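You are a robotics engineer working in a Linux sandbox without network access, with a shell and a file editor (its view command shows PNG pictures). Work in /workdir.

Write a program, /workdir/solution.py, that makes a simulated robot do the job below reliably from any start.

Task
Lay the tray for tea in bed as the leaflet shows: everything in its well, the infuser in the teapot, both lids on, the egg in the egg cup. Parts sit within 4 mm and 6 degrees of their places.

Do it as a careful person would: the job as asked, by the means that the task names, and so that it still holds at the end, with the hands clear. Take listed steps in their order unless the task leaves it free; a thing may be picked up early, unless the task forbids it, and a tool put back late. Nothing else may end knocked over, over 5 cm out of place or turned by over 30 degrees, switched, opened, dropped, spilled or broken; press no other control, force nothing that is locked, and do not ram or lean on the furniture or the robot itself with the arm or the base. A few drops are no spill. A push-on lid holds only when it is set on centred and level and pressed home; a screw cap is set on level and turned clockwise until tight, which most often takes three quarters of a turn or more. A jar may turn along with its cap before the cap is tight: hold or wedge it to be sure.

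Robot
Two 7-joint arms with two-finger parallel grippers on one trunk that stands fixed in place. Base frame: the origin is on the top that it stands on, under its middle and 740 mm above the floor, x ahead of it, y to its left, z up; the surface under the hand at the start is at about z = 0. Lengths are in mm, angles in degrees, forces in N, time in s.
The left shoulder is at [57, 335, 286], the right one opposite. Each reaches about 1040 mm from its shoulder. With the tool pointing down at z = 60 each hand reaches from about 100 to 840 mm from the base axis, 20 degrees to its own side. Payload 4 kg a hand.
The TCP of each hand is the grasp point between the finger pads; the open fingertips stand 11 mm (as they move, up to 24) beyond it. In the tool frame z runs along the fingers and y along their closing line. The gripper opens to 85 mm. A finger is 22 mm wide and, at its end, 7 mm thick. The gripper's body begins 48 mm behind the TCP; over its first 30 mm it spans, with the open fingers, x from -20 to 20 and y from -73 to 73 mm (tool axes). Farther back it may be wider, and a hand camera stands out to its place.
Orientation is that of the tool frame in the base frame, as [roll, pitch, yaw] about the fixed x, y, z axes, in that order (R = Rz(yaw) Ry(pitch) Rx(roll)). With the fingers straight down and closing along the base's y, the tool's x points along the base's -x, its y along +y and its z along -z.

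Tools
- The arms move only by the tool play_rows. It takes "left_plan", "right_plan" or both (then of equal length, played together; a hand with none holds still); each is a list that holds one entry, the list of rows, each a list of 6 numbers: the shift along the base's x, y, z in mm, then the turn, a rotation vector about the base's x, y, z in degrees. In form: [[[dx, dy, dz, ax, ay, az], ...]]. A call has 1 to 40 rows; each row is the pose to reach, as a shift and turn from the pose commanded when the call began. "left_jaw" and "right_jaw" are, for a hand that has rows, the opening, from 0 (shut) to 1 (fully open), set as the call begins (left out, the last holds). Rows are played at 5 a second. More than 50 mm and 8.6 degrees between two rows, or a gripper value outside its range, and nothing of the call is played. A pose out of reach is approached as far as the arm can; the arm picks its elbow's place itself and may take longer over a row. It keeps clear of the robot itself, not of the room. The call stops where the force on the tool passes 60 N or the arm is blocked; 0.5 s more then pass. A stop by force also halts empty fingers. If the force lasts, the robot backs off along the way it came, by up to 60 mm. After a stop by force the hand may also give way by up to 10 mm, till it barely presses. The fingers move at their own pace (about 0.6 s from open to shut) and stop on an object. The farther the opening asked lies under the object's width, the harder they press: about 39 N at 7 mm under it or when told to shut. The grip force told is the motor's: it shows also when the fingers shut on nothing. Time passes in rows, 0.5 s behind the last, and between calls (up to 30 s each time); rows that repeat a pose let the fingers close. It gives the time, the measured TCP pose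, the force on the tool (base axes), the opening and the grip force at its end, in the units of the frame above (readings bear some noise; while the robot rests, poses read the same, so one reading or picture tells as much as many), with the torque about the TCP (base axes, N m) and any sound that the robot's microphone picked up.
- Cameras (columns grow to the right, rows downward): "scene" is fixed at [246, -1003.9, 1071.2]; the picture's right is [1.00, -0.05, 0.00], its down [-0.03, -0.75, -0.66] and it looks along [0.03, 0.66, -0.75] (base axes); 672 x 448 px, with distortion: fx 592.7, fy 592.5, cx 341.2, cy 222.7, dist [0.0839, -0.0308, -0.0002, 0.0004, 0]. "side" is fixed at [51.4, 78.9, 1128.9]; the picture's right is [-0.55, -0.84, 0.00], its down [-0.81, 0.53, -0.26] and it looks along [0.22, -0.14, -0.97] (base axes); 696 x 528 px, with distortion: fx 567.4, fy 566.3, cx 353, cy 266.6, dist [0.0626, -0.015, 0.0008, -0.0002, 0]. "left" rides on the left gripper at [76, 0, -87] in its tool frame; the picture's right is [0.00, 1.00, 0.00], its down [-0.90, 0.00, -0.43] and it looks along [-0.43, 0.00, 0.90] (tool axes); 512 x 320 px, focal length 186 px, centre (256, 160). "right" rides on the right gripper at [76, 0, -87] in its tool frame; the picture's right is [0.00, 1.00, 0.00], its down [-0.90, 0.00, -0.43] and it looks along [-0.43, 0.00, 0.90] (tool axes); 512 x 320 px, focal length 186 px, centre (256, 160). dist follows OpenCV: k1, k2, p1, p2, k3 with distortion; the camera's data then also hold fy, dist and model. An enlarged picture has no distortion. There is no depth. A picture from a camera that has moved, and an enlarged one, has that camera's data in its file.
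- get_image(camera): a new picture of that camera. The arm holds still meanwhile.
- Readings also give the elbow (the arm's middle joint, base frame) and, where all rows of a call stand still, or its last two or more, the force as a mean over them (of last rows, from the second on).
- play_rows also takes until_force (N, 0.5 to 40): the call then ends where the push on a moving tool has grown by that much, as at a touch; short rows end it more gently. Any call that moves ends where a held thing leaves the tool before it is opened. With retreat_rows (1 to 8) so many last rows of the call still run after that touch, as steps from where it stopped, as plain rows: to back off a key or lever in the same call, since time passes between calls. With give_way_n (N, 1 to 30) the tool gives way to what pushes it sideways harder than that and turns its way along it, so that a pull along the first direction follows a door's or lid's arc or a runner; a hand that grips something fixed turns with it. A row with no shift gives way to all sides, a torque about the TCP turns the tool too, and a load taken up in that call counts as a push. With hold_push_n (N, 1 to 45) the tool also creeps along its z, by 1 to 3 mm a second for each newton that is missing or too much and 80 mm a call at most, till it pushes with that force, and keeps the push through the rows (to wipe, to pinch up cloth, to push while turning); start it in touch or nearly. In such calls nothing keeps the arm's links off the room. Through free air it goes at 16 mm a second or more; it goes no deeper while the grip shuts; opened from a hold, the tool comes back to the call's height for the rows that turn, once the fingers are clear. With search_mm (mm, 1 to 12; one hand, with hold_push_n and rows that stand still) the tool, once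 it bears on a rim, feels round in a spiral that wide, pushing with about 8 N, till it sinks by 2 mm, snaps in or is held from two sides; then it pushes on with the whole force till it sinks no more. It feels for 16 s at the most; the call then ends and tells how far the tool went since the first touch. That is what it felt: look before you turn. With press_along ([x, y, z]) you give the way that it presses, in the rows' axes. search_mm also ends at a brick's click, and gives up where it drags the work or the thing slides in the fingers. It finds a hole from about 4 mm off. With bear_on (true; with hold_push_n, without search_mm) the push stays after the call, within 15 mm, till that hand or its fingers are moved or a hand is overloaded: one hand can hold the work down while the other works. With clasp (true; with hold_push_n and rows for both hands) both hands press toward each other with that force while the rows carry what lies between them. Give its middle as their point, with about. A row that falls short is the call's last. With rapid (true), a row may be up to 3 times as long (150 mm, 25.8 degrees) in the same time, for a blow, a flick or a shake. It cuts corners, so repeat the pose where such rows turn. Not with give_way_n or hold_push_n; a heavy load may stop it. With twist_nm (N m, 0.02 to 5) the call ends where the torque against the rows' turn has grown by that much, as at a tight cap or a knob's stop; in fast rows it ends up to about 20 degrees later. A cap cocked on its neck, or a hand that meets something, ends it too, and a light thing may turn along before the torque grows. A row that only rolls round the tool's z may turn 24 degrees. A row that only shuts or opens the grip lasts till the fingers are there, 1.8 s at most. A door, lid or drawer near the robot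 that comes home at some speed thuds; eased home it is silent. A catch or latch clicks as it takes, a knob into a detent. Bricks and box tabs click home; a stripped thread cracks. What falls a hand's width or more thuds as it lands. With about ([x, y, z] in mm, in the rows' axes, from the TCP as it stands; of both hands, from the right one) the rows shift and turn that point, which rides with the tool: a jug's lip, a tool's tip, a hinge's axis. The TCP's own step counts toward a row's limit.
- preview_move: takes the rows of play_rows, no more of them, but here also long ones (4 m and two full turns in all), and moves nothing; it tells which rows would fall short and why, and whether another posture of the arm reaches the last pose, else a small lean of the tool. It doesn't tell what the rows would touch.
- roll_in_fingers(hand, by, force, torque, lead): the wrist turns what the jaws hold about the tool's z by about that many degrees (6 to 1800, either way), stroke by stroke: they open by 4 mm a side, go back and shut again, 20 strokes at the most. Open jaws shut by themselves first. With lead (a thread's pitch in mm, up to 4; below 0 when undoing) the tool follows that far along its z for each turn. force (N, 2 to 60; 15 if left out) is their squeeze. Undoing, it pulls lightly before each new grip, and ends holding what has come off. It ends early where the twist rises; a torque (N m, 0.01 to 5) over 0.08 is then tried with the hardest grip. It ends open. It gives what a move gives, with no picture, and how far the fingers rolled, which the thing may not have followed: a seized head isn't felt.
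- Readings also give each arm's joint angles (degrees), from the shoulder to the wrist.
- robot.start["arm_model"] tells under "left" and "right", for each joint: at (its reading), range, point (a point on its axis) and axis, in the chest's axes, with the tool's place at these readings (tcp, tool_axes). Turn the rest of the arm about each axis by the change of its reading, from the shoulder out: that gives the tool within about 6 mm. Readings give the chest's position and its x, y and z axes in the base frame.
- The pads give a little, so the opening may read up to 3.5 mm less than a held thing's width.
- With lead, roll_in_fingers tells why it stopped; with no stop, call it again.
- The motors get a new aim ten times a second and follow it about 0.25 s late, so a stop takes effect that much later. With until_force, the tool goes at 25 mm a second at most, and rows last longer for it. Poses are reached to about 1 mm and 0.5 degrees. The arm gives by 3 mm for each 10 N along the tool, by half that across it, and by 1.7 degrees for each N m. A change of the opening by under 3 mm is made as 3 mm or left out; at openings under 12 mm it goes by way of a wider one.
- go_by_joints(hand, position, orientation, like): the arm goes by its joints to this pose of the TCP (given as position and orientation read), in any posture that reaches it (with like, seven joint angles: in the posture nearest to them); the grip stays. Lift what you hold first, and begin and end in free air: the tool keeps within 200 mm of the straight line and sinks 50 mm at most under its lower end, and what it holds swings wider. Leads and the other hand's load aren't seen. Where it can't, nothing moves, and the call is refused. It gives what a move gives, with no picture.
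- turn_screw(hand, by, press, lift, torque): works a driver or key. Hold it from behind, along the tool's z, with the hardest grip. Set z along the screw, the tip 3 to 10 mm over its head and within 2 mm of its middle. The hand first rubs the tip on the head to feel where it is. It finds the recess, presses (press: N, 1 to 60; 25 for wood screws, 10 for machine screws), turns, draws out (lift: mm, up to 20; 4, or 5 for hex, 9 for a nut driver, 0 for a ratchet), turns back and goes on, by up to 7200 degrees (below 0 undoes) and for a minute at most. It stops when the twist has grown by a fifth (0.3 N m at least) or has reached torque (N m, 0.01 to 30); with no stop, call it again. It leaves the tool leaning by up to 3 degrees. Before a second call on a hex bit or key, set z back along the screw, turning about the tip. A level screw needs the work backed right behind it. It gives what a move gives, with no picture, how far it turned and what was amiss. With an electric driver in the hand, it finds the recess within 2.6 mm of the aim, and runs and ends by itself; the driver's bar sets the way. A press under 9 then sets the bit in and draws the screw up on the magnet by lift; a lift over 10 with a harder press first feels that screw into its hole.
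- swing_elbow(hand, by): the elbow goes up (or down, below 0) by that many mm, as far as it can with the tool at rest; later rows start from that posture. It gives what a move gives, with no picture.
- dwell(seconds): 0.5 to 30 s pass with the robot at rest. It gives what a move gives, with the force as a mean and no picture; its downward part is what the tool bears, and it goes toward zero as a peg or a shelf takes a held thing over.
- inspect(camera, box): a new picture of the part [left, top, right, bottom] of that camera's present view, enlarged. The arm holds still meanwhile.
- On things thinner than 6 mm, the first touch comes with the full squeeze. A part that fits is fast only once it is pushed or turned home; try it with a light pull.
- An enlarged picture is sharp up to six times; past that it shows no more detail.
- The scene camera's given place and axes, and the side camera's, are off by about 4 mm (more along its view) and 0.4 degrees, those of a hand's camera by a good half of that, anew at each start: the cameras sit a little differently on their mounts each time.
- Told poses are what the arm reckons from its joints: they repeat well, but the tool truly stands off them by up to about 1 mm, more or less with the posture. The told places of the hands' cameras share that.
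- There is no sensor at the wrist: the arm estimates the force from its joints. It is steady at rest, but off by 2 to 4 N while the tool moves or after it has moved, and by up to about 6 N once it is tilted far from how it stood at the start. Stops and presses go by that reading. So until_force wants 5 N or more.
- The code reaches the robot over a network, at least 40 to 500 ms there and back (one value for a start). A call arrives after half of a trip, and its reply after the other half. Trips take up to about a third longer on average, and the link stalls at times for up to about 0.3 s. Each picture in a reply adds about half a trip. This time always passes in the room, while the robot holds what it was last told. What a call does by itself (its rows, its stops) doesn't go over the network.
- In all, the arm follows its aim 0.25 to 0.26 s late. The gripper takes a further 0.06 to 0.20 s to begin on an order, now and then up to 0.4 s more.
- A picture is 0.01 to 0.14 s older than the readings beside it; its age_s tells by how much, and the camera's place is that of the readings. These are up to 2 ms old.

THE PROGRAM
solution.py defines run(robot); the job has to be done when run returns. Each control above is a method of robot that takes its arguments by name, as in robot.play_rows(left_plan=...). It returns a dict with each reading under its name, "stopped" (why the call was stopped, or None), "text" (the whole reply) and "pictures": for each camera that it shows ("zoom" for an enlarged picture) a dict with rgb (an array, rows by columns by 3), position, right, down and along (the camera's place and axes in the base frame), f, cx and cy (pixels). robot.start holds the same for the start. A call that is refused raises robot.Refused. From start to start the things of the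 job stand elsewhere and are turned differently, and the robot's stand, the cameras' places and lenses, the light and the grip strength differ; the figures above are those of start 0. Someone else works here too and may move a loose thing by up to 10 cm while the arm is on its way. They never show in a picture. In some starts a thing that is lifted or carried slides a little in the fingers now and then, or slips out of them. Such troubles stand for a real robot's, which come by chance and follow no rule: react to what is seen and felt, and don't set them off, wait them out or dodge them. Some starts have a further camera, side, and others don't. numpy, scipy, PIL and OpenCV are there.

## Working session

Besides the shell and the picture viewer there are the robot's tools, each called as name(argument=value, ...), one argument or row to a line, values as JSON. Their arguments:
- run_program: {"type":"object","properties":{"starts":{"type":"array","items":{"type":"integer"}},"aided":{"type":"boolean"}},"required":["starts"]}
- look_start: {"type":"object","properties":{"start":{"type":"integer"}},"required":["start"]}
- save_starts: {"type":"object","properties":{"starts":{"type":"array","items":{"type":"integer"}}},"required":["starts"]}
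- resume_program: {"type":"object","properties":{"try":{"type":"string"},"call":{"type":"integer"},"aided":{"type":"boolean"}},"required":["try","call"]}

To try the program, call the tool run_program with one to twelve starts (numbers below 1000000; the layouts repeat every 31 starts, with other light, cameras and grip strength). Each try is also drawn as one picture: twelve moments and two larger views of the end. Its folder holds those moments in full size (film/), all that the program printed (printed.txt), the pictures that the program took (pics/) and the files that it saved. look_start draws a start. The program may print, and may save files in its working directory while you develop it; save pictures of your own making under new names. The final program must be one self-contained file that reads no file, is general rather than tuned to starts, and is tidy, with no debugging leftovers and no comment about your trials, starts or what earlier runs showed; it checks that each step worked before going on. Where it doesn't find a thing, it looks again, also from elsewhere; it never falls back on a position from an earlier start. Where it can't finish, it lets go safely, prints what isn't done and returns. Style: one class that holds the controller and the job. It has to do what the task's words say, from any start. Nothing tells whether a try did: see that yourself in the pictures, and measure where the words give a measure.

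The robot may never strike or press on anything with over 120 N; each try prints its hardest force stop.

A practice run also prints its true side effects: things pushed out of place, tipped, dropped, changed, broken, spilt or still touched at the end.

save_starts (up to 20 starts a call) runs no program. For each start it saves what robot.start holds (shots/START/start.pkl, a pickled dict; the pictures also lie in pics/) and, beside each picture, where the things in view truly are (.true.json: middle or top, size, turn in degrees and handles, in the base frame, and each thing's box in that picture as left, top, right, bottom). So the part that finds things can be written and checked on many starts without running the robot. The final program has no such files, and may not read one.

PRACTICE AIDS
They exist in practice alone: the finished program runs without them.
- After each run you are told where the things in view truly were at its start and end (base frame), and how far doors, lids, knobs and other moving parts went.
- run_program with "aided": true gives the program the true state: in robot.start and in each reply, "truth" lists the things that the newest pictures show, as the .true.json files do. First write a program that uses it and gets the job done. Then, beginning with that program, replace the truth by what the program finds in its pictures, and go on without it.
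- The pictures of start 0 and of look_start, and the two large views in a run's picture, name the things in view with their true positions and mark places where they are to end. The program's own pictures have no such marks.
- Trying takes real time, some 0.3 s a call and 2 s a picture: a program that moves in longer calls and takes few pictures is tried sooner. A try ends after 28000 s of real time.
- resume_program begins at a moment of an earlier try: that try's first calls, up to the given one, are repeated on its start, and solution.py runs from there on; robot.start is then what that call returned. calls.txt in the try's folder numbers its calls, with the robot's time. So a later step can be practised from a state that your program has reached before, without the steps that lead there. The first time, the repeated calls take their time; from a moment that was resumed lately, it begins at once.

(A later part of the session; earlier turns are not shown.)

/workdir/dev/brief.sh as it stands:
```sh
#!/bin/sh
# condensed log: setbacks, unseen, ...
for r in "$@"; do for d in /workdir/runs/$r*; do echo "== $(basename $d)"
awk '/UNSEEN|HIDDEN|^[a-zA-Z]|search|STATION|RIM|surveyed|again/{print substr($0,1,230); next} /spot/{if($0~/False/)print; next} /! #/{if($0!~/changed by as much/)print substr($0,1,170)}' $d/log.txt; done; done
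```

run_program(
  starts=[27,28,29,30,25,15],
  aided=true,
)

```text
start 27: the program ran to its end; ended at 669 s after 361 calls; force stops 0; side effects: none; picture: runs/029_start27/film.png
truly, at the start (base frame, mm): bamboo bed tray middle [313.0, -15.0, 18.0], turned -90.0 degrees; small green teapot middle [389.0, -277.0, 54.0], turned 12.0 degrees; yellow cup middle [390.0, 300.0, 42.0], turned 180.0 degrees; white milk jug middle [586.0, -430.0, 34.0], turned -134.0 degrees; white sugar pot middle [359.0, -429.0, 31.0], turned 103.0 degrees; blue egg cup middle [318.0, 230.0, 31.0], turned 180.0 degrees; red sand timer middle [306.0, 324.0, 47.0], turned -132.0 degrees; steel infuser middle [177.0, -265.0, 36.0], turned -114.0 degrees; green teapot lid middle [214.0, -415.0, 24.0], turned -25.0 degrees; white sugar lid middle [328.0, 440.0, 16.0], turned -163.0 degrees; boiled egg middle [169.0, 398.0, 27.0], turned 9.0 degrees; tea tray leaflet middle [608.0, -3.0, 133.0], turned -90.0 degrees; white china board middle [347.0, -320.0, 4.0], turned 12.0 degrees; white egg board middle [318.0, 290.0, 10.0], turned -90.0 degrees
truly, at the end (base frame, mm): bamboo bed tray middle [313.0, -15.0, 18.0], turned -90.0 degrees; small green teapot middle [359.0, 47.0, 52.0], turned -90.0 degrees; yellow cup middle [275.0, -103.0, 40.0], turned -90.0 degrees; white milk jug middle [387.0, -83.0, 40.0], turned -90.0 degrees; white sugar pot middle [375.0, -150.0, 31.0], turned -91.0 degrees; blue egg cup middle [247.0, 15.0, 29.0], turned 135.0 degrees; red sand timer middle [248.0, 99.0, 45.0], turned 150.0 degrees; steel infuser middle [361.0, 45.0, 74.0], turned -97.0 degrees; green teapot lid middle [360.0, 46.0, 110.0], turned 50.0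 degrees; white sugar lid middle [375.0, -150.0, 65.0], turned 122.0 degrees; boiled egg middle [247.0, 15.0, 53.0], turned -80.0 degrees; white egg board middle [318.0, 290.0, 10.0], turned -90.0 degrees; white china board middle [347.0, -320.0, 4.0], turned 12.0 degrees
[]

start 28: the program ran to its end; ended at 444 s after 281 calls; force stops 0; side effects: none; picture: runs/029_start28/film.png
truly, at the start (base frame, mm): bamboo bed tray middle [349.0, 41.0, 18.0], turned -88.0 degrees; small green teapot middle [380.0, -243.0, 54.0], turned -164.0 degrees; yellow cup middle [390.0, 350.0, 42.0], turned 180.0 degrees; white milk jug middle [399.0, -360.0, 42.0], turned -159.0 degrees; white sugar pot middle [595.0, -319.0, 25.0], turned 46.0 degrees; blue egg cup middle [406.0, 459.0, 27.0], turned -82.0 degrees; red sand timer middle [288.0, 345.0, 47.0], turned 180.0 degrees; steel infuser middle [145.0, -206.0, 28.0], turned 22.0 degrees; green teapot lid middle [286.0, -407.0, 23.0], turned 107.0 degrees; white sugar lid middle [238.0, 285.0, 24.0], turned 180.0 degrees; boiled egg middle [479.0, 329.0, 27.0], turned -9.0 degrees; white china board middle [347.0, -282.0, 4.0], turned 15.0 degrees; tea tray leaflet middle [613.0, 51.0, 133.0], turned -87.0 degrees; white egg board middle [318.0, 340.0, 10.0], turned -90.0 degrees
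truly, at the end (base frame, mm): bamboo bed tray middle [349.0, 41.0, 18.0], turned -88.0 degrees; small green teapot middle [393.0, 104.0, 52.0], turned -89.0 degrees; yellow cup middle [315.0, -48.0, 40.0], turned -88.0 degrees; white milk jug middle [426.0, -26.0, 40.0], turned -88.0 degrees; white sugar pot middle [415.0, -93.0, 31.0], turned -89.0 degrees; blue egg cup middle [283.0, 70.0, 29.0], turned 174.0 degrees; red sand timer middle [280.0, 154.0, 45.0], turned 152.0 degrees; steel infuser middle [392.0, 103.0, 74.0], turned 69.0 degrees; green teapot lid middle [392.0, 103.0, 110.0], turned -146.0 degrees; white sugar lid middle [415.0, -93.0, 65.0], turned 167.0 degrees; boiled egg middle [283.0, 68.0, 53.0], turned -48.0 degrees; white egg board middle [318.0, 340.0, 10.0], turned -90.0 degrees; white china board middle [347.0, -282.0, 4.0], turned 15.0 degrees
[]

start 29: the program ran to its end; ended at 445 s after 276 calls; force stops 0; side effects: none; picture: runs/029_start29/film.png
truly, at the start (base frame, mm): bamboo bed tray middle [313.0, -15.0, 18.0], turned -90.0 degrees; small green teapot middle [392.0, -278.0, 54.0], turned 11.0 degrees; yellow cup middle [390.0, 300.0, 42.0], turned 180.0 degrees; white milk jug middle [627.0, -402.0, 34.0], turned -107.0 degrees; white sugar pot middle [347.0, -520.0, 25.0], turned 64.0 degrees; blue egg cup middle [318.0, 230.0, 31.0], turned 180.0 degrees; red sand timer middle [284.0, 331.0, 47.0], turned -64.0 degrees; steel infuser middle [125.0, -157.0, 28.0], turned -1.0 degrees; green teapot lid middle [253.0, -457.0, 20.0], turned 102.0 degrees; white sugar lid middle [238.0, 235.0, 24.0], turned 180.0 degrees; boiled egg middle [181.0, 420.0, 27.0], turned 166.0 degrees;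 tea tray leaflet middle [611.0, -12.0, 133.0], turned -89.0 degrees; white egg board middle [318.0, 290.0, 10.0], turned -90.0 degrees; white china board middle [349.0, -320.0, 4.0], turned 11.0 degrees
truly, at the end (base frame, mm): bamboo bed tray middle [313.0, -15.0, 18.0], turned -90.0 degrees; small green teapot middle [359.0, 48.0, 52.0], turned -90.0 degrees; yellow cup middle [275.0, -102.0, 40.0], turned -90.0 degrees; white milk jug middle [388.0, -83.0, 40.0], turned -90.0 degrees; white sugar pot middle [375.0, -151.0, 31.0], turned -89.0 degrees; blue egg cup middle [248.0, 15.0, 29.0], turned 134.0 degrees; red sand timer middle [248.0, 99.0, 45.0], turned -90.0 degrees; steel infuser middle [360.0, 47.0, 74.0], turned 29.0 degrees; green teapot lid middle [360.0, 47.0, 110.0], turned -138.0 degrees; white sugar lid middle [375.0, -150.0, 65.0], turned 150.0 degrees; boiled egg middle [249.0, 15.0, 53.0], turned 70.0 degrees; white egg board middle [318.0, 290.0, 10.0], turned -90.0 degrees; white china board middle [349.0, -320.0, 4.0], turned 11.0 degrees
[]

start 30: the program ran to its end; ended at 436 s after 278 calls; force stops 0; side effects: none; picture: runs/029_start30/film.png
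truly, at the start (base frame, mm): bamboo bed tray middle [313.0, -15.0, 18.0], turned -90.0 degrees; small green teapot middle [389.0, -277.0, 54.0], turned 12.0 degrees; yellow cup middle [383.0, 246.0, 42.0], turned -169.0 degrees; white milk jug middle [444.0, -478.0, 34.0], turned -29.0 degrees; white sugar pot middle [553.0, -458.0, 25.0], turned 80.0 degrees; blue egg cup middle [435.0, 442.0, 23.0], turned 6.0 degrees; red sand timer middle [288.0, 295.0, 47.0], turned 180.0 degrees; steel infuser middle [192.0, -309.0, 36.0], turned -27.0 degrees; green teapot lid middle [220.0, -428.0, 24.0], turned -44.0 degrees; white sugar lid middle [238.0, 235.0, 24.0], turned 180.0 degrees; boiled egg middle [331.0, 414.0, 27.0], turned 34.0 degrees; white egg board middle [318.0, 290.0, 10.0], turned -90.0 degrees; tea tray leaflet middle [601.0, 20.0, 133.0], turned -93.0 degrees; white china board middle [347.0, -320.0, 4.0], turned 12.0 degrees
truly, at the end (base frame, mm): bamboo bed tray middle [313.0, -15.0, 18.0], turned -90.0 degrees; small green teapot middle [359.0, 47.0, 52.0], turned -90.0 degrees; yellow cup middle [276.0, -103.0, 40.0], turned -90.0 degrees; white milk jug middle [388.0, -83.0, 40.0], turned -90.0 degrees; white sugar pot middle [375.0, -151.0, 31.0], turned -91.0 degrees; blue egg cup middle [248.0, 15.0, 29.0], turned -69.0 degrees; red sand timer middle [247.0, 98.0, 45.0], turned 151.0 degrees; steel infuser middle [361.0, 49.0, 74.0], turned 21.0 degrees; green teapot lid middle [361.0, 48.0, 110.0], turned 46.0 degrees; white sugar lid middle [374.0, -151.0, 65.0], turned 134.0 degrees; boiled egg middle [248.0, 15.0, 53.0], turned -44.0 degrees; white egg board middle [318.0, 290.0, 10.0], turned -90.0 degrees; white china board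 middle [347.0, -320.0, 4.0], turned 12.0 degrees
[]

start 25: the program ran to its end; ended at 649 s after 309 calls; force stops 0; side effects: none; picture: runs/029_start25/film.png
truly, at the start (base frame, mm): bamboo bed tray middle [313.0, 35.0, 18.0], turned -90.0 degrees; small green teapot middle [392.0, -258.0, 54.0], turned 10.0 degrees; yellow cup middle [390.0, 350.0, 42.0], turned 180.0 degrees; white milk jug middle [619.0, -263.0, 34.0], turned -116.0 degrees; white sugar pot middle [227.0, -268.0, 33.0], turned 104.0 degrees; blue egg cup middle [318.0, 280.0, 31.0], turned 180.0 degrees; red sand timer middle [288.0, 345.0, 47.0], turned 180.0 degrees; steel infuser middle [215.0, -438.0, 33.0], turned -18.0 degrees; green teapot lid middle [332.0, -462.0, 16.0], turned -93.0 degrees; white sugar lid middle [238.0, 285.0, 24.0], turned 180.0 degrees; boiled egg middle [321.0, 500.0, 19.0], turned -1.0 degrees; tea tray leaflet middle [587.0, 37.0, 133.0], turned -91.0 degrees; white egg board middle [318.0, 340.0, 10.0], turned -90.0 degrees; white china board middle [349.0, -300.0, 4.0], turned 10.0 degrees; succulent middle [670.0, 565.0, 53.0], turned -160.0 degrees
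truly, at the end (base frame, mm): bamboo bed tray middle [313.0, 35.0, 18.0], turned -90.0 degrees; small green teapot middle [359.0, 97.0, 52.0], turned -90.0 degrees; yellow cup middle [276.0, -53.0, 40.0], turned -90.0 degrees; white milk jug middle [388.0, -33.0, 40.0], turned -90.0 degrees; white sugar pot middle [375.0, -101.0, 31.0], turned -90.0 degrees; blue egg cup middle [246.0, 65.0, 29.0], turned 139.0 degrees; red sand timer middle [247.0, 150.0, 45.0], turned 150.0 degrees; steel infuser middle [357.0, 96.0, 74.0], turned 99.0 degrees; green teapot lid middle [358.0, 96.0, 110.0], turned -3.0 degrees; white sugar lid middle [374.0, -100.0, 65.0], turned 165.0 degrees; boiled egg middle [246.0, 63.0, 53.0], turned 68.0 degrees; white egg board middle [318.0, 340.0, 10.0], turned -90.0 degrees; white china board middle [349.0, -300.0, 4.0], turned 10.0 degrees
[]

start 15: the program ran to its end; ended at 655 s after 347 calls; force stops 0; side effects: none; picture: runs/029_start15/film.png
truly, at the start (base frame, mm): bamboo bed tray middle [313.0, -15.0, 18.0], turned -90.0 degrees; small green teapot middle [389.0, -276.0, 54.0], turned 12.0 degrees; yellow cup middle [383.0, 299.0, 42.0], turned -15.0 degrees; white milk jug middle [517.0, -433.0, 34.0], turned 53.0 degrees; white sugar pot middle [598.0, -293.0, 25.0], turned -49.0 degrees; blue egg cup middle [549.0, 285.0, 23.0], turned -125.0 degrees; red sand timer middle [279.0, 267.0, 47.0], turned -1.0 degrees; steel infuser middle [164.0, -285.0, 32.0], turned -47.0 degrees; green teapot lid middle [333.0, -414.0, 24.0], turned -66.0 degrees; white sugar lid middle [217.0, 272.0, 24.0], turned 96.0 degrees; boiled egg middle [241.0, 409.0, 27.0], turned -12.0 degrees; white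 egg board middle [318.0, 290.0, 10.0], turned -90.0 degrees; tea tray leaflet middle [606.0, 17.0, 133.0], turned -91.0 degrees; white china board middle [347.0, -320.0, 4.0], turned 12.0 degrees
truly, at the end (base frame, mm): bamboo bed tray middle [313.0, -15.0, 18.0], turned -90.0 degrees; small green teapot middle [359.0, 47.0, 52.0], turned -90.0 degrees; yellow cup middle [276.0, -103.0, 40.0], turned -90.0 degrees; white milk jug middle [388.0, -83.0, 40.0], turned -90.0 degrees; white sugar pot middle [375.0, -150.0, 31.0], turned -94.0 degrees; blue egg cup middle [247.0, 17.0, 29.0], turned -171.0 degrees; red sand timer middle [247.0, 99.0, 45.0], turned -90.0 degrees; steel infuser middle [357.0, 47.0, 74.0], turned -1.0 degrees; green teapot lid middle [358.0, 47.0, 110.0], turned 5.0 degrees; white sugar lid middle [375.0, -150.0, 65.0], turned 66.0 degrees; boiled egg middle [247.0, 16.0, 53.0], turned -135.0 degrees; white egg board middle [318.0, 290.0, 10.0], turned -90.0 degrees; white china board middle [347.0, -320.0, 4.0], turned 12.0 degrees
[]
```

```bash
cd /workdir && dev/brief.sh 029 | uniq -c | cut -c5-200 | grep -v "surveyed\|HIDDEN" | head -120; cat src/d_things.py
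```

```text
  1 == 029_start15
  1 lay('egg',): no grasp takes it to its place
  1   558 #287 p125 pick egg left (270, 0, 0) yaw 0 RIM
  1   605 #315 p137 pick egg right (105, 0, 0) yaw 0 RIM
  1 The tray is laid.
  1 end 655.2 cpu 85
  1 TRUE teapot 0.0/0/0, infuser 2.1/0/0, teapot lid 1.1/0/0, sugar pot 0.0/-4/0, milk jug 0.0/0/0, sugar lid 0.5/-0/0, timer 1.0/0/0, egg cup 2.1/0/0, egg 1.0/0/0, cup 0.5/0/0
  1 == 029_start25
  1 lay('timer',): it stands otherwise than planned
  1   459 #225 p100 pick egg left (180, 90, 0) yaw 0 STATION
  1 The tray is laid.
  1 end 649.2 cpu 96
  1 TRUE teapot 0.0/0/0, infuser 2.3/-0/0, teapot lid 1.5/0/0, sugar pot 1.0/0/0, milk jug 0.0/0/0, sugar lid 1.1/-0/0, timer 0.0/0/0, egg cup 1.1/-0/0, egg 2.2/-0/0, cup 0.5/0/0
  1 == 029_start27
  1       ! #138 stopped in row 5 (right hand): the held thing left the tool; the commanded pose is now the 
  1 lay('milk jug',): the right arm was stopped: stopped in row 5 (right hand): the held thing left the tool; the commanded pose is now the measured one
  1   287 #140 p60 search milk jug
  1 lay('timer',): it stands otherwise than planned
  1   525 #273 p119 pick egg right (180, 0, 0) yaw 0 RIM
  1 The tray is laid.
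  1 end 668.5 cpu 91
  1 TRUE teapot 0.0/0/0, infuser 2.9/-0/0, teapot lid 1.5/-0/0, sugar pot 0.0/-1/0, milk jug 1.0/0/0, sugar lid 0.5/-0/0, timer 1.4/0/0, egg cup 0.5/-0/0, egg 0.0/0/0, cup 0.5/0/0
  1 == 029_start28
  1 The tray is laid.
  1 end 444.4 cpu 69
  1 TRUE teapot 0.6/-1/0, infuser 1.8/-0/0, teapot lid 1.8/0/0, sugar pot 1.4/-1/0, milk jug 1.7/0/0, sugar lid 1.5/-0/0, timer 1.0/0/0, egg cup 1.7/-0/0, egg 1.2/0/1, cup 0.5/0/0
  1 == 029_start29
  1 The tray is laid.
  1 end 445.0 cpu 72
  1 TRUE teapot 1.0/0/0, infuser 1.1/-0/0, teapot lid 1.1/0/0, sugar pot 1.0/1/0, milk jug 0.0/0/0, sugar lid 0.5/-0/0, timer 1.4/0/0, egg cup 1.1/-0/0, egg 2.0/-0/2, cup 1.1/0/0
  1 == 029_start30
  1 The tray is laid.
  1 end 435.9 cpu 71
  1 TRUE teapot 0.0/0/0, infuser 2.9/0/0, teapot lid 2.3/-0/0, sugar pot 1.0/-1/0, milk jug 0.0/0/0, sugar lid 1.5/-0/0, timer 2.0/1/0, egg cup 1.1/-0/0, egg 1.0/0/0, cup 0.5/0/0
# ------------------------------------------------------------------ things

WELL_FLOOR, DECK = 6.5, 14.0
WELLS = {"teapot": (-62, 46, 47.5), "milk jug": (68, 66, 27.5), "sugar pot": (135, 62, 30.5),
         "cup": (88, -52, 43.5), "egg cup": (-30, -66, 22.5), "timer": (-115, -66, 17.5)}


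def lid(radius):
    return shape([(0, 0), (21.5, 0), (23, 1.5), (23, 7), (radius, 7), (radius, 9.3), (radius - .7, 10), (7, 15),
                  (7, 19.5), (10, 22), (10, 29), (8.5, 31), (0, 31)])


SHAPES = {
    "teapot": shape(
        [(0, 0), (44, 0), (46, 2), (46, 12), (51, 21), (56, 33), (56, 52), (52.6, 62), (35.6, 84), (35.2, 87),
         (33.6, 92), (30, 92), (31, 83), (48, 61), (52, 52), (52, 33), (42, 12), (42, 4), (0, 4)],
        [[(49, 0, 69, 5), (75, 0, 75, 5), (86, 0, 66, 5), (87.5, 0, 47, 4.7), (82, 0, 38, 4.5), (57, 0, 30.5, 4.5)],
         [(-55, 0, 37, 10.3), (-71, 0, 46, 8.6), (-74.6, 0, 54, 8), (-79, 0, 74, 6.4), (-89.5, 0, 85.5, 5.5)]]),
    "infuser": shape([(0, 0), (24, 0), (27.4, 3.2), (27.4, 52), (34, 52), (34, 55), (25.4, 55), (25.4, 2), (0, 2)]),
    "teapot lid": lid(34),
    "sugar pot": shape([(0, 0), (27.5, 0), (29, 2), (29, 50), (25.5, 50), (25.5, 4), (0, 4)]),
    "milk jug": shape(
        [(0, 0), (25, 0), (26, 1), (26, 34), (22, 55.5), (24, 67), (22.7, 68), (21.3, 67), (19.5, 55), (23, 34), (23, 4),
         (0, 4)],
        [[(0, 22, 56, 3.2), (0, 39, 56.5, 3.2), (0, 44, 51.5, 3.2), (0, 44, 32, 3.2), (0, 40, 26, 3.2), (0, 26, 21, 3.2)],
         [(0, -22, 59, 2), (0, -26.5, 64.5, 4)]]),
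    "sugar lid": lid(29),
    "timer": shape([(0, 0), (15, 0), (16, 1), (16, 8), (1, 8), (1, 70), (16, 70), (16, 77), (15, 78), (0, 78)],
                   [[(*12.8 * heading(post)[:2], z, 2.1) for z in (9, 69)] for post in (0, 120, 240)]),
    "egg cup": shape([(0, 0), (19, 0), (21, 2), (21, 8.8), (13, 11.3), (12.6, 16.4), (23, 28), (25.4, 45), (22.6, 45),
                      (20.5, 30), (12, 22.5), (0, 20)]),
    "egg": shape([(21.2 * np.sin(a) * (1 + .1 * np.cos(a)), 28.5 - 28.5 * np.cos(a)) for a in np.linspace(0, np.pi, 19)]),
    "cup": shape(
        [(0, 0), (40, 0), (42, 2), (42, 68), (38.4, 68), (38.4, 5), (0, 5)],
        [[(0, 42, 56, 4), (0, 60, 56, 4), (0, 65.7, 51, 4), (0, 65.7, 27, 4), (0, 60.5, 20, 3.6), (0, 42, 16, 3.6)]]),
    "egg ring": shape([(0, 0), (20, 0), (20, 13), (19, 14), (16, 14), (16, .5), (0, .5)]),
    "tray": shape(
        boxes=[box((-180, -120, 0), (180, 120, DECK)), box((-180, -120, 0), (-172, 120, 36)),
               box((172, -120, 0), (180, 120, 36)), box((-180, -120, 0), (180, -112, 30)),
               box((-180, 112, 0), (180, 120, 30))],
        holes=[(x, y, WELL_FLOOR, r) for x, y, r in WELLS.values()],
        wires=[circle(x, y, z, r) for x, y, r in WELLS.values() for z in (WELL_FLOOR, DECK)]
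        + [[(-165, y, 30), (165, y, 30)] for y in (-120, -112, 112, 120)]
        + [[(x, -110, 36), (x, 110, 36)] for x in (-180, -172, 172, 180)]),
    "leaflet": shape(
        boxes=[box((-210, 0, 0), (210, 5, 301), frame((0, -97, 5), turn(X * -30.7))),
               box((-210, -96, 0), (210, 97, 5)), box((-200, 30, 0), (200, 97, 205))],
        wires=[[(-210, -97, 5), (210, -97, 5)], [(-210, 57, 264), (210, 57, 264)],
               [(-210, -97, 5), (-210, 57, 264)], [(210, -97, 5), (210, 57, 264)]]),
}


def part(host, seat, sink, hold, colour, rim, period=0, mark=None, leans=30, offset=0, slant=0, squeeze=0):
    """What the job needs to know of a part.

    host, seat: what it goes on or in, and its place in that thing's frame.
    sink: how deep it goes into its seat.
    hold: the height of the grasp on it, its width there, how far the fingertips
        reach past that point, and the opening that the fingers come with.
    colour: its chroma (see there), and the spread of that.
    rim: the height and radius of its plainest round edge.
    period: the turn after which it looks the same again; 0 if it is round.
    mark: the side from which its turn shows best.
    leans: how far the fingers may lean from its axis.
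    offset, slant: if it is pinched by its wall, how far from its axis that
        is, and by how much the wall flares out below.
    squeeze: the opening to ask for when holding it.
    """
    return Record(host=host, seat=np.array(seat, float), sink=sink, height=hold[0], width=hold[1], depth=hold[2],
                  opening=hold[3], colour=np.array(colour), rim=rim, period=period, mark=mark, leans=leans,
                  offset=offset, slant=slant, squeeze=squeeze)


def well(name):
    return "tray", (*WELLS[name][:2], 6), DECK - 6


WHITE = (-.18, .44, 0), (.06, .10, .7)
PARTS = {  # in the leaflet's order
    "teapot": part(*well("teapot"), (83, 7.4, 15, 22), ((-.49, .29, -.9), (.10, .15, .7)), (92, 32), 360,
                   leans=0, offset=34.8, slant=27),
    "infuser": part("teapot", (0, 0, 40), 52, (53.5, 67, 3.2, 85), ((-.20, .50, -.2), (.08, .13, 1)), (55, 34)),
    "teapot lid": part("infuser", (0, 0, 48), 7, (26, 20, 6, 44), ((-.38, .38, .1), (.07, .10, .5)), (10, 34)),
    "sugar pot": part(*well("sugar pot"), (41, 57, 10, 80), WHITE, (50, 27.5), 360, mark=-90, leans=40),
    "milk jug": part(*well("milk jug"), (65, 47.5, 9, 72), WHITE, (68, 22.5), 360, mark=90),
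    "sugar lid": part("sugar pot", (0, 0, 43), 7, (26, 20, 6, 44), WHITE, (10, 29)),
    "timer": part(*well("timer"), (74, 31.5, 8, 56), ((.60, .39, -.9), (.22, .15, .6)), (78, 16), 120),
    "egg cup": part(*well("egg cup"), (41, 51, 9, 74), ((-.55, .87, -1.1), (.18, .15, .7)), (45, 24), leans=40),
    "egg": part("egg cup", (0, 0, 20), 25, (26, 41, 6.5, 62), ((.13, .09, -.3), (.08, .08, .3)), (27, 21.5),
                leans=40, squeeze=35),
    "cup": part(*well("cup"), (57, 6, 11, 30), ((.13, -.74, -.6), (.12, .35, .6)), (68, 40.5), 360, mark=90,
                offset=40.2),
}
LOOKS = {**PARTS, "egg ring": Record(colour=np.array(WHITE), rim=(14, 18), period=0)}
SAND = np.array([(.45, .63, -1), (.25, .07, 1)])
TABLE_SIZE, TABLE_COLOUR = np.array([800, 1200]), np.array([(.08, .27, -.9), (.09, .13, .6)])


def middle_of(name, pose):
    return to_base(pose, SHAPES[name].middle)


def lies(pose):
    return tilt(pose) > 50


def holds(name, pose, rim):
    """The ways to hold a part as it stands or lies, each as (side, lean, offset)."""
    spec = PARTS[name]
    leans = range(-spec.leans, spec.leans + 1, 10) if rim is None else [0]
    if lies(pose):
        leans = [sign * lean for sign in (-1, 1) for lean in (35, 45, 55, 65, 75, 90, 105)]
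    return list(product(range(0, 360, 15), leans, {spec.offset, -spec.offset}))


def grip_for(name, pose, hold, rim):
    """The tool's pose, in a part's frame, for one of its holds.

    If a rim at some height surrounds the part, the fingers stand upright and end just above it.
    """
    spec, (side, lean, offset) = PARTS[name], hold
    if rim is not None and not lies(pose):
        tool = frame(to_base(pose, UP * spec.height), tool_rotation(side))
        return inverse(pose) @ at_height(tool, rim + 0.8 + fingertip(spec.width))
    rotation = tool_rotation(side + lies(pose) * azimuth(pose[2, :3]), lean)
    return (frame(UP * spec.height, rotation) @ frame(Y * offset, turn(X * -spec.slant * np.sign(offset)))
            @ frame(UP * (spec.depth - fingertip(spec.width))))


def foot(name, pose):
    """The height of a part's lowest point."""
    balls = placed(pose, SHAPES[name].skin)
    return np.min(balls[:, 2] - balls[:, 3])


def on_level(name, pose, z):
    return shifted(pose, UP * (z - foot(name, pose)))


def support(name, pose, others):
    """The height at which a part's foot, lowered from above, comes to rest on the others."""
    levels, pose = np.arange(4, 125, 3), on_level(name, pose, 0)
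    skin, middle = placed(pose, SHAPES[name].skin), middle_of(name, pose)
    skin[:, :2] += 0.12 * (middle[:2] - skin[:, :2])
    balls = (skin + np.outer(levels, (0, 0, 1, 0))[:, None]).reshape(-1, 4)
    depth = np.min([distance(solid, at, balls) for solid, at in others], axis=0).reshape(len(levels), -1).min(axis=1)
    return max(levels[depth < 0] + 1, default=4)


def finger_room(name, pose, grip, opening):
    """How well the open hand keeps off a part and what it stands on, and the shut one off its handle and spout."""
    spec, solid = PARTS[name], SHAPES[name]
    balls = placed(grip, hand_balls(opening))
    lowest = np.min(to_base(pose, balls[:, :3])[:, 2] - balls[:, 3]) - foot(name, pose)
    room = min(distance(solid, np.eye(4), balls).min(), lowest / 2 - 1)
    if spec.period == 360 and len(solid.balls):
        room = min(room, gap(placed(grip, hand_balls(spec.width)), solid.balls).min() + 3 * lies(pose))
    return room
```

```bash
cd /workdir && cat src/a_geometry.py src/b_arm.py src/c_shapes.py
```

```text
"""Lays the tea tray as the leaflet shows.

The hand cameras find every part by fitting the outline of its known shape to
the edges in the pictures. A planner picks a hand and a grasp that clear the
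room at both ends, and each part is measured again in the fingers, lowered
until it is felt to sit, and checked in its place.

Lengths are in mm and angles in degrees. A pose is a 4 x 4 matrix in the base
frame. A thing's own frame has its origin under its axis, at its foot.
"""
from functools import lru_cache
from itertools import chain, islice, product
from types import SimpleNamespace as Record

import cv2
import numpy as np
from scipy.ndimage import gaussian_filter1d, maximum_filter
from scipy.spatial.transform import Rotation

X, Y, UP = np.eye(3)


# ---------------------------------------------------------------- geometry

def norm(vectors):
    return np.sqrt(np.sum(np.square(vectors), axis=-1))


def unit(vectors):
    return vectors / np.maximum(norm(vectors), 1e-9)[..., None]


def wrapped(angle, period=360):
    return (angle + period / 2) % period - period / 2


def heading(angle):
    """The level unit vectors at these azimuths."""
    angle = np.radians(angle)
    return np.stack([np.cos(angle), np.sin(angle), np.zeros_like(angle)], axis=-1)


def azimuth(vector):
    return np.degrees(np.arctan2(vector[1], vector[0]))


def turn(vector):
    """The rotation matrix of a rotation vector."""
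    return cv2.Rodrigues(np.radians(vector, dtype=float))[0]


def turn_vector(rotation):
    return Rotation.from_matrix(rotation[:3, :3]).as_rotvec(degrees=True)


def frame(position=(0, 0, 0), rotation=np.eye(3)):
    pose = np.eye(4)
    pose[:3, :3], pose[:3, 3] = rotation, position
    return pose


def standing(position, yaw=0):
    return frame(position, turn(UP * yaw))


def inverse(pose):
    return frame(-pose[:3, 3] @ pose[:3, :3], pose[:3, :3].T)


def to_base(pose, points):
    return points @ pose[:3, :3].T + pose[:3, 3]


def to_own(pose, points):
    return (points - pose[:3, 3]) @ pose[:3, :3]


def shifted(pose, shift):
    return frame(pose[:3, 3] + shift, pose[:3, :3])


def at_height(pose, z):
    return shifted(pose, UP * (z - pose[2, 3]))


def nudged(pose, step, about):
    """The pose after a shift (step[:3]) and a turn (step[3:]) about a point."""
    rotation = turn(step[3:])
    return frame(about + step[:3] - rotation @ about, rotation) @ pose


def step_between(start, end, about=None):
    """The shift and turn about a point that take one pose to another."""
    about = start[:3, 3] if about is None else about
    motion = end @ inverse(start)
    return np.r_[to_base(motion, about) - about, turn_vector(motion)]


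def tilt(pose, other=np.eye(4)):
    """The angle between the z axes of two poses."""
    return np.degrees(np.arccos(np.clip(pose[:3, 2] @ other[:3, 2], -1, 1)))


def spaced(corners, spacing):
    """Points about this far apart along a polyline."""
    corners = np.asarray(corners, float)
    along = np.r_[0, np.cumsum(norm(np.diff(corners[:, :3], axis=0)))]
    stations = np.linspace(0, along[-1], max(2, round(along[-1] / spacing) + 1))
    return np.stack([np.interp(stations, along, column) for column in corners.T], axis=1)


def tool_rotation(side, lean=0):
    """Fingers down, the camera at this azimuth, the fingers leaning toward it."""
    return turn(UP * side) @ np.diag([1., -1, -1]) @ turn(Y * lean)


# ------------------------------------------------------------ arm and hand

UPPER_ARM, FOREARM, WRIST_TO_TCP = 420.8, 314.3, 309.5
OPEN = 85.0
HANDS = ("left", "right")
HAND_CAMERA = frame((76, 0, -87), turn(Y * -25.5) @ turn(UP * 90))
JOINT_MARGINS = np.array([4, 4, 4, 1.5, 4, 3, 5])
MAST = np.vstack([spaced([(0, 0, 10, 55), (0, 0, 60, 55)], 25),
                  spaced([(70, 0, 115, 38), (-90, 0, 115, 38)], 30),
                  spaced([(-20, 0, 115, 45), (-95, 0, 805, 45)], 40)])


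def other(hand):
    return HANDS[1 - HANDS.index(hand)]


def arm_model(start, hand):
    """The arm's joint axes and its tool's pose with all joints at zero."""
    told = start["arm_model"][hand]
    points, axes = np.array(told["point"], float), np.array(told["axis"], float)
    tool = frame(told["tcp"], np.transpose(told["tool_axes"]))
    for joint, angle in enumerate(told["at"]):
        undo = nudged(np.eye(4), np.r_[0, 0, 0, -angle * axes[joint]], points[joint])
        points[joint + 1:] = to_base(undo, points[joint + 1:])
        axes[joint + 1:] = axes[joint + 1:] @ undo[:3, :3].T
        tool = undo @ tool
    chest = np.array(start["chest position"])
    shoulder = np.r_[points[0, :2], points[1, 2]] + chest
    limits = np.array(told["range"], float).T
    limits[0, [3, 5]] = 20, 6  # elbow and wrist are kept bent
    return Record(points=points + chest, axes=np.round(axes), limits=limits,
                  tool=frame(tool[:3, 3] + chest, np.round(tool[:3, :3])), shoulder=shoulder,
                  pillar=spaced([(*shoulder[:2], 10, 52), (*shoulder, 52)], 30))


def forward(arm, angles):
    """The joints' points and axes and the tool's pose at these joint angles."""
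    rotation, shift = np.eye(3), np.zeros(3)
    points, axes = np.empty((7, 3)), np.empty((7, 3))
    for joint, angle in enumerate(angles):
        points[joint] = rotation @ arm.points[joint] + shift
        axes[joint] = rotation @ arm.axes[joint]
        step = turn(axes[joint] * angle)
        rotation, shift = step @ rotation, step @ (shift - points[joint]) + points[joint]
    return points, axes, frame(shift, rotation) @ arm.tool


def leeway(arm, angles):
    """How far each joint is from its nearer limit."""
    return np.minimum(angles - arm.limits[0], arm.limits[1] - angles)


def posture(arm, tool, swing=0):
    """Joint angles for a tool pose, the elbow swung so far from its top; or None."""
    wrist = tool[:3, 3] - WRIST_TO_TCP * tool[:3, 2] - arm.shoulder
    reach = norm(wrist)
    if not 150 < reach < UPPER_ARM + FOREARM - 5:
        return None
    line = wrist / reach
    along = (UPPER_ARM ** 2 + reach ** 2 - FOREARM ** 2) / (2 * reach)
    aside = turn(line * swing) @ unit(UP - line * line[2])
    elbow = along * line + np.sqrt(UPPER_ARM ** 2 - along ** 2) * aside
    sense = 1 if elbow[:2] @ wrist[:2] > 0 else -1
    q1, q2 = azimuth(sense * elbow), sense * np.degrees(np.arccos(elbow[2] / UPPER_ARM))
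    rotation = turn(UP * q1) @ turn(Y * q2)
    forearm = unit(wrist - elbow) @ rotation
    q3, q4 = azimuth(forearm), np.degrees(np.arccos(forearm[2]))
    rest = (rotation @ turn(UP * q3) @ turn(Y * q4)).T @ tool[:3, :3] @ arm.tool[:3, :3].T
    q5, q6 = azimuth(rest[:, 2]), np.degrees(np.arccos(rest[2, 2]))
    q7 = azimuth((-rest[2, 0], rest[2, 1]))
    angles = np.array([q1, q2, q3, q4, q5, q6, q7]) * arm.axes.sum(axis=1)
    return angles if np.all(leeway(arm, angles) > JOINT_MARGINS) else None


def follow(arm, angles, path, care=1.0):
    """The joint angles that the robot takes along a path; None at a joint's limit."""
    scale = np.r_[np.full(3, 1e-3), np.full(3, np.pi / 180)]
    track, margins = [], np.minimum(care * JOINT_MARGINS, leeway(arm, angles) - 1)
    for pose in path:
        for _ in range(2):
            points, axes, tool = forward(arm, angles)
            jacobian = np.hstack([np.cross(axes, tool[:3, 3] - points) / 1000, axes]).T
            error = step_between(tool, pose) * scale
            angles = angles + np.degrees(jacobian.T @ np.linalg.solve(
                jacobian @ jacobian.T + 1e-6 * np.eye(6), error))
        if norm(error[:3]) > 0.01 or np.any(leeway(arm, angles) < margins):
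            return None
        track.append(angles)
    return track


def straight(start, end, stride=40, long_way=False):
    """Poses along a straight line, each within one row of the last."""
    shift, rotation = end[:3, 3] - start[:3, 3], end[:3, :3] @ start[:3, :3].T
    yaw = wrapped(2 * azimuth(Rotation.from_matrix(rotation).as_quat()[[3, 2]]))
    lean = turn_vector(turn(-UP * yaw) @ rotation)
    if long_way:
        yaw -= np.copysign(360, yaw)
    count = max(1, int(np.ceil(max(norm(shift) / stride, np.hypot(yaw, norm(lean)) / 8))))
    return [frame(start[:3, 3] + shift * part, turn(UP * yaw * part) @ turn(lean * part) @ start[:3, :3])
            for part in np.arange(1, count + 1) / count]


def fingertip(width):
    """How far the fingertips stand beyond the TCP at this opening."""
    return 11 + (np.sqrt(57.15 ** 2 - (width / 2 - 4.9) ** 2) - 43) * 13 / 13.9


@lru_cache(maxsize=None)
def hand_balls(width):
    """Balls (x, y, z, radius) in the tool frame that cover the hand."""
    y, z = width / 2, fingertip(width)
    knuckle = np.interp(width, (0, 40, 85), (56, 62, 67)), np.interp(width, (0, 40, 85), (-66, -76, -88))
    chains = [[(x, y + 3.7, z - 3.7, 4.4), (x, y + 3.7, z - 35, 4.4)] for x in (-7.3, 0, 7.3)]
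    chains += [[(0, y + 8, z - 12, 7), (0, y + 10, z - 44, 8)]]
    chains += [[(x, y + 8, z - 45, 8), (x, 13, -78, 8)] for x in (-12, 12)]
    chains += [[(x, y + 12, z - 47, 9), (x, y + 25, z - 52, 10), (x, *knuckle, 11), (x, 35, -100, 11)]
               for x in (-7, 7)]
    finger = np.vstack([spaced(corners, 1.5 * corners[0][3]) for corners in chains])
    body = [(0, -14, -69, 22), (0, 14, -69, 22), (0, 0, -100, 42), (0, 0, -130, 42), (0, 0, -160, 46),
            (-43, 0, -101, 26), (80, 0, -98, 25), (55, 0, -112, 20), (54, -24, -154, 33), (54, 24, -154, 33),
            (0, 0, -200, 50), (0, 0, -240, 50), (0, 0, -275, 50)]
    return np.vstack([finger, finger * (1, -1, 1, 1), body])


def placed(pose, balls):
    return np.c_[to_base(pose, balls[:, :3]), balls[:, 3]]


def arm_balls(arm, angles):
    """Balls that cover the upper arm, and balls that cover the forearm."""
    points = forward(arm, angles)[0]
    shoulder, elbow, wrist = np.r_[arm.shoulder, 66], np.r_[points[3], 66], np.r_[points[5], 56]
    return np.linspace(shoulder, elbow, 9), np.linspace(elbow, wrist, 7)[1:]


def gap(balls, others):
    """For each ball, the distance to the nearest of the others."""
    squares = (np.sum(balls[:, :3] ** 2, axis=1)[:, None] + np.sum(others[:, :3] ** 2, axis=1)
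               - 2 * balls[:, :3] @ others[:, :3].T)
    return np.min(np.sqrt(np.maximum(squares, 0)) - others[:, 3], axis=1) - balls[:, 3]


# ------------------------------------------------------------------ shapes

CELL, RIM = 0.25, 30


def shape(profile=(), tubes=(), boxes=(), holes=(), wires=()):
    """A solid: a turned profile (r, z) with tubes (x, y, z, r), or boxes with round holes.

    The profile runs from the axis out along the foot, up the outside and back
    to the axis. Wires are further edges, as lines through points.
    """
    solid = Record(profile=np.array(profile, float), boxes=boxes, holes=holes, field=None)
    runs = [spaced(tube, 2.5) for tube in tubes]
    solid.balls = np.vstack(runs + [np.empty((0, 4))])
    solid.runs = np.vstack([unit(np.gradient(run[:, :3], axis=0)) for run in runs] + [np.empty((0, 3))])
    lines = [spaced(wire, 5) for wire in wires]
    solid.wires = np.vstack([np.c_[line, unit(np.gradient(line, axis=0))] for line in lines]
                            + [np.empty((0, 6))])
    if len(profile):
        radius, height = solid.profile.max(axis=0)
        corners = np.array([(-radius, -radius, 0), (radius, radius, height)])
        mask = np.zeros((int((radius + RIM) / CELL), int((height + 2 * RIM) / CELL)), np.uint8)
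        cv2.fillPoly(mask, [np.int32((solid.profile + (0, RIM))[:, ::-1] / CELL + 0.5)], 1)
        outside, inside = (cv2.distanceTransform(part, cv2.DIST_L2, cv2.DIST_MASK_PRECISE)
                           for part in (1 - mask, mask))
        solid.field = (outside - inside + mask) * CELL
        sides = unit(np.diff(solid.profile, axis=0))
        solid.normals = np.c_[sides[:, 1], -sides[:, 0]]
        solid.creases = np.sum(sides[:-1] * sides[1:], axis=1) < np.cos(np.radians(38))
        solid.skin = np.vstack([solid.balls] + [
            np.c_[circle(0, 0, z, r, int(r / 2) + 2), np.zeros(int(r / 2) + 2)]
            for r, z in spaced(solid.profile[:solid.profile[:, 1].argmax() + 1], 10)])
        solid.rings = np.array([(vertex, angle) for vertex, (r, _) in enumerate(solid.profile[1:-1])
                                for angle in np.linspace(0, 360, int(2 * r) + 6, endpoint=False)])
    else:
        corners = np.vstack([to_base(pose, np.array(list(product(*zip(-half, half))))) for pose, half in boxes])
    solid.low, solid.high = corners.min(axis=0), corners.max(axis=0)
    solid.middle = (solid.low + solid.high) / 2
    solid.size = max([norm(solid.high - solid.middle), *(norm(solid.balls[:, :3] - solid.middle) + solid.balls[:, 3])])
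    return solid


def box(low, high, pose=np.eye(4)):
    low, high = np.array(low, float), np.array(high, float)
    return pose @ frame((low + high) / 2), (high - low) / 2


def circle(x, y, z, radius, count=145):
    return (x, y, z) + radius * heading(np.linspace(0, 360, count))


def core_distance(solid, points):
    """How far points in its own frame lie outside a solid, tubes aside."""
    if solid.field is not None:
        cells = np.stack([np.hypot(points[..., 0], points[..., 1]), points[..., 2] + RIM], axis=-1) / CELL
        held = np.clip(cells, 0, np.array(solid.field.shape) - 1)
        near = solid.field[tuple(np.moveaxis(np.int32(held + 0.5), -1, 0))]
        return np.where(near > 0, np.hypot(near, norm(cells - held) * CELL), near)
    beyond = np.array([np.abs(to_own(pose, points)) - half for pose, half in solid.boxes])
    near = np.min(norm(np.maximum(beyond, 0)) + np.minimum(beyond.max(axis=-1), 0), axis=0)
    for x, y, floor, radius in solid.holes:
        near = np.maximum(near, np.minimum(radius - norm(points[..., :2] - (x, y)), points[..., 2] - floor))
    return near


def distance(solid, pose, balls):
    """How far each ball lies from a solid at a pose; only roughly where that is far."""
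    points = to_own(pose, balls[:, :3])
    result = norm(points - solid.middle) - solid.size - balls[:, 3]
    near = result < 40
    if near.any():
        own = np.c_[points[near], balls[near, 3]]
        result[near] = core_distance(solid, own[:, :3]) - own[:, 3]
        if len(solid.balls):
            result[near] = np.minimum(result[near], gap(own, solid.balls))
    return result


def behind_balls(points, eye, balls):
    """Which points the balls hide from the eye."""
    rays, offsets = unit(points - eye), balls[:, :3] - eye
    along = rays @ offsets.T
    miss = np.sum(offsets ** 2, axis=1) - along ** 2 - balls[:, 3] ** 2
    entry = along - np.sqrt(np.maximum(-miss, 0))
    return np.any((miss < 0) & (along > 0) & (entry < norm(points - eye)[:, None]), axis=1)


def behind(solid, points, eye, margin):
    """Which points the solid, grown by a margin, hides from the eye (all in its frame)."""
    hidden = behind_balls(points, eye, solid.balls + (0, 0, 0, margin))
    rays = unit(eye - points) + 1e-9
    grown = max(margin, 0)
    walls = (np.array([solid.low - grown, solid.high + grown])[:, None] - points) / rays
    enter = np.maximum(walls.min(axis=0).max(axis=1), 0)
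    leave = np.minimum(walls.max(axis=0).min(axis=1), norm(eye - points))
    through = (leave > enter) & ~hidden
    if through.any():
        steps = enter[through, None] + (leave - enter)[through, None] * np.linspace(0.01, 1, 36) ** 1.3
        samples = points[through, None] + steps[..., None] * rays[through, None]
        hidden[through] = core_distance(solid, samples).min(axis=1) < margin
    return hidden


def turned_outline(solid, eye):
    """Points and directions along the rims and the silhouette of a turned profile."""
    vertex, outward = np.int32(solid.rings[:, 0]), heading(solid.rings[:, 1])
    r, z = solid.profile[vertex + 1].T
    sight = np.c_[outward @ eye - r, eye[2] - z]
    before, after = (np.sum(sight * solid.normals[vertex + side], axis=1) > 0 for side in (0, 1))
    rings = np.c_[outward * r[:, None] + UP * z[:, None], np.cross(UP, outward)]
    lines = [rings[(before != after) | (before & solid.creases[vertex])]]
    for start, end, normal in zip(solid.profile, solid.profile[1:], solid.normals):
        level, reach = normal @ (start - (0, eye[2])), normal[0] * norm(eye[:2])
        count = round(norm(end - start) / 3)
        if abs(level) < abs(reach) and count:
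            r, z = (start + np.outer((np.arange(count) + 0.5) / count, end - start)).T
            for outward in heading(azimuth(eye) + np.degrees(np.arccos(level / reach)) * np.array([-1, 1])):
                direction = normal[0] * UP - normal[1] * outward
                lines.append(np.c_[np.outer(r, outward) + np.outer(z, UP), np.tile(direction, (count, 1))])
    return np.vstack(lines)


def outline(solid, eye, part):
    """The edges of a solid that show from the eye, as rows of point and direction.

    The part is "body", "tubes" or "all". Everything is in the solid's frame.
    """
    lines = [solid.wires]
    if part != "tubes" and solid.field is not None:
        lines.append(turned_outline(solid, eye))
    if part != "body":
        aside = unit(np.cross(solid.runs, solid.balls[:, :3] - eye)) * solid.balls[:, 3:]
        lines += [np.c_[solid.balls[:, :3] + side * aside, solid.runs] for side in (-1, 1)]
    lines = np.vstack(lines)
    return lines[~behind(solid, lines[:, :3], eye, -0.45)]
```

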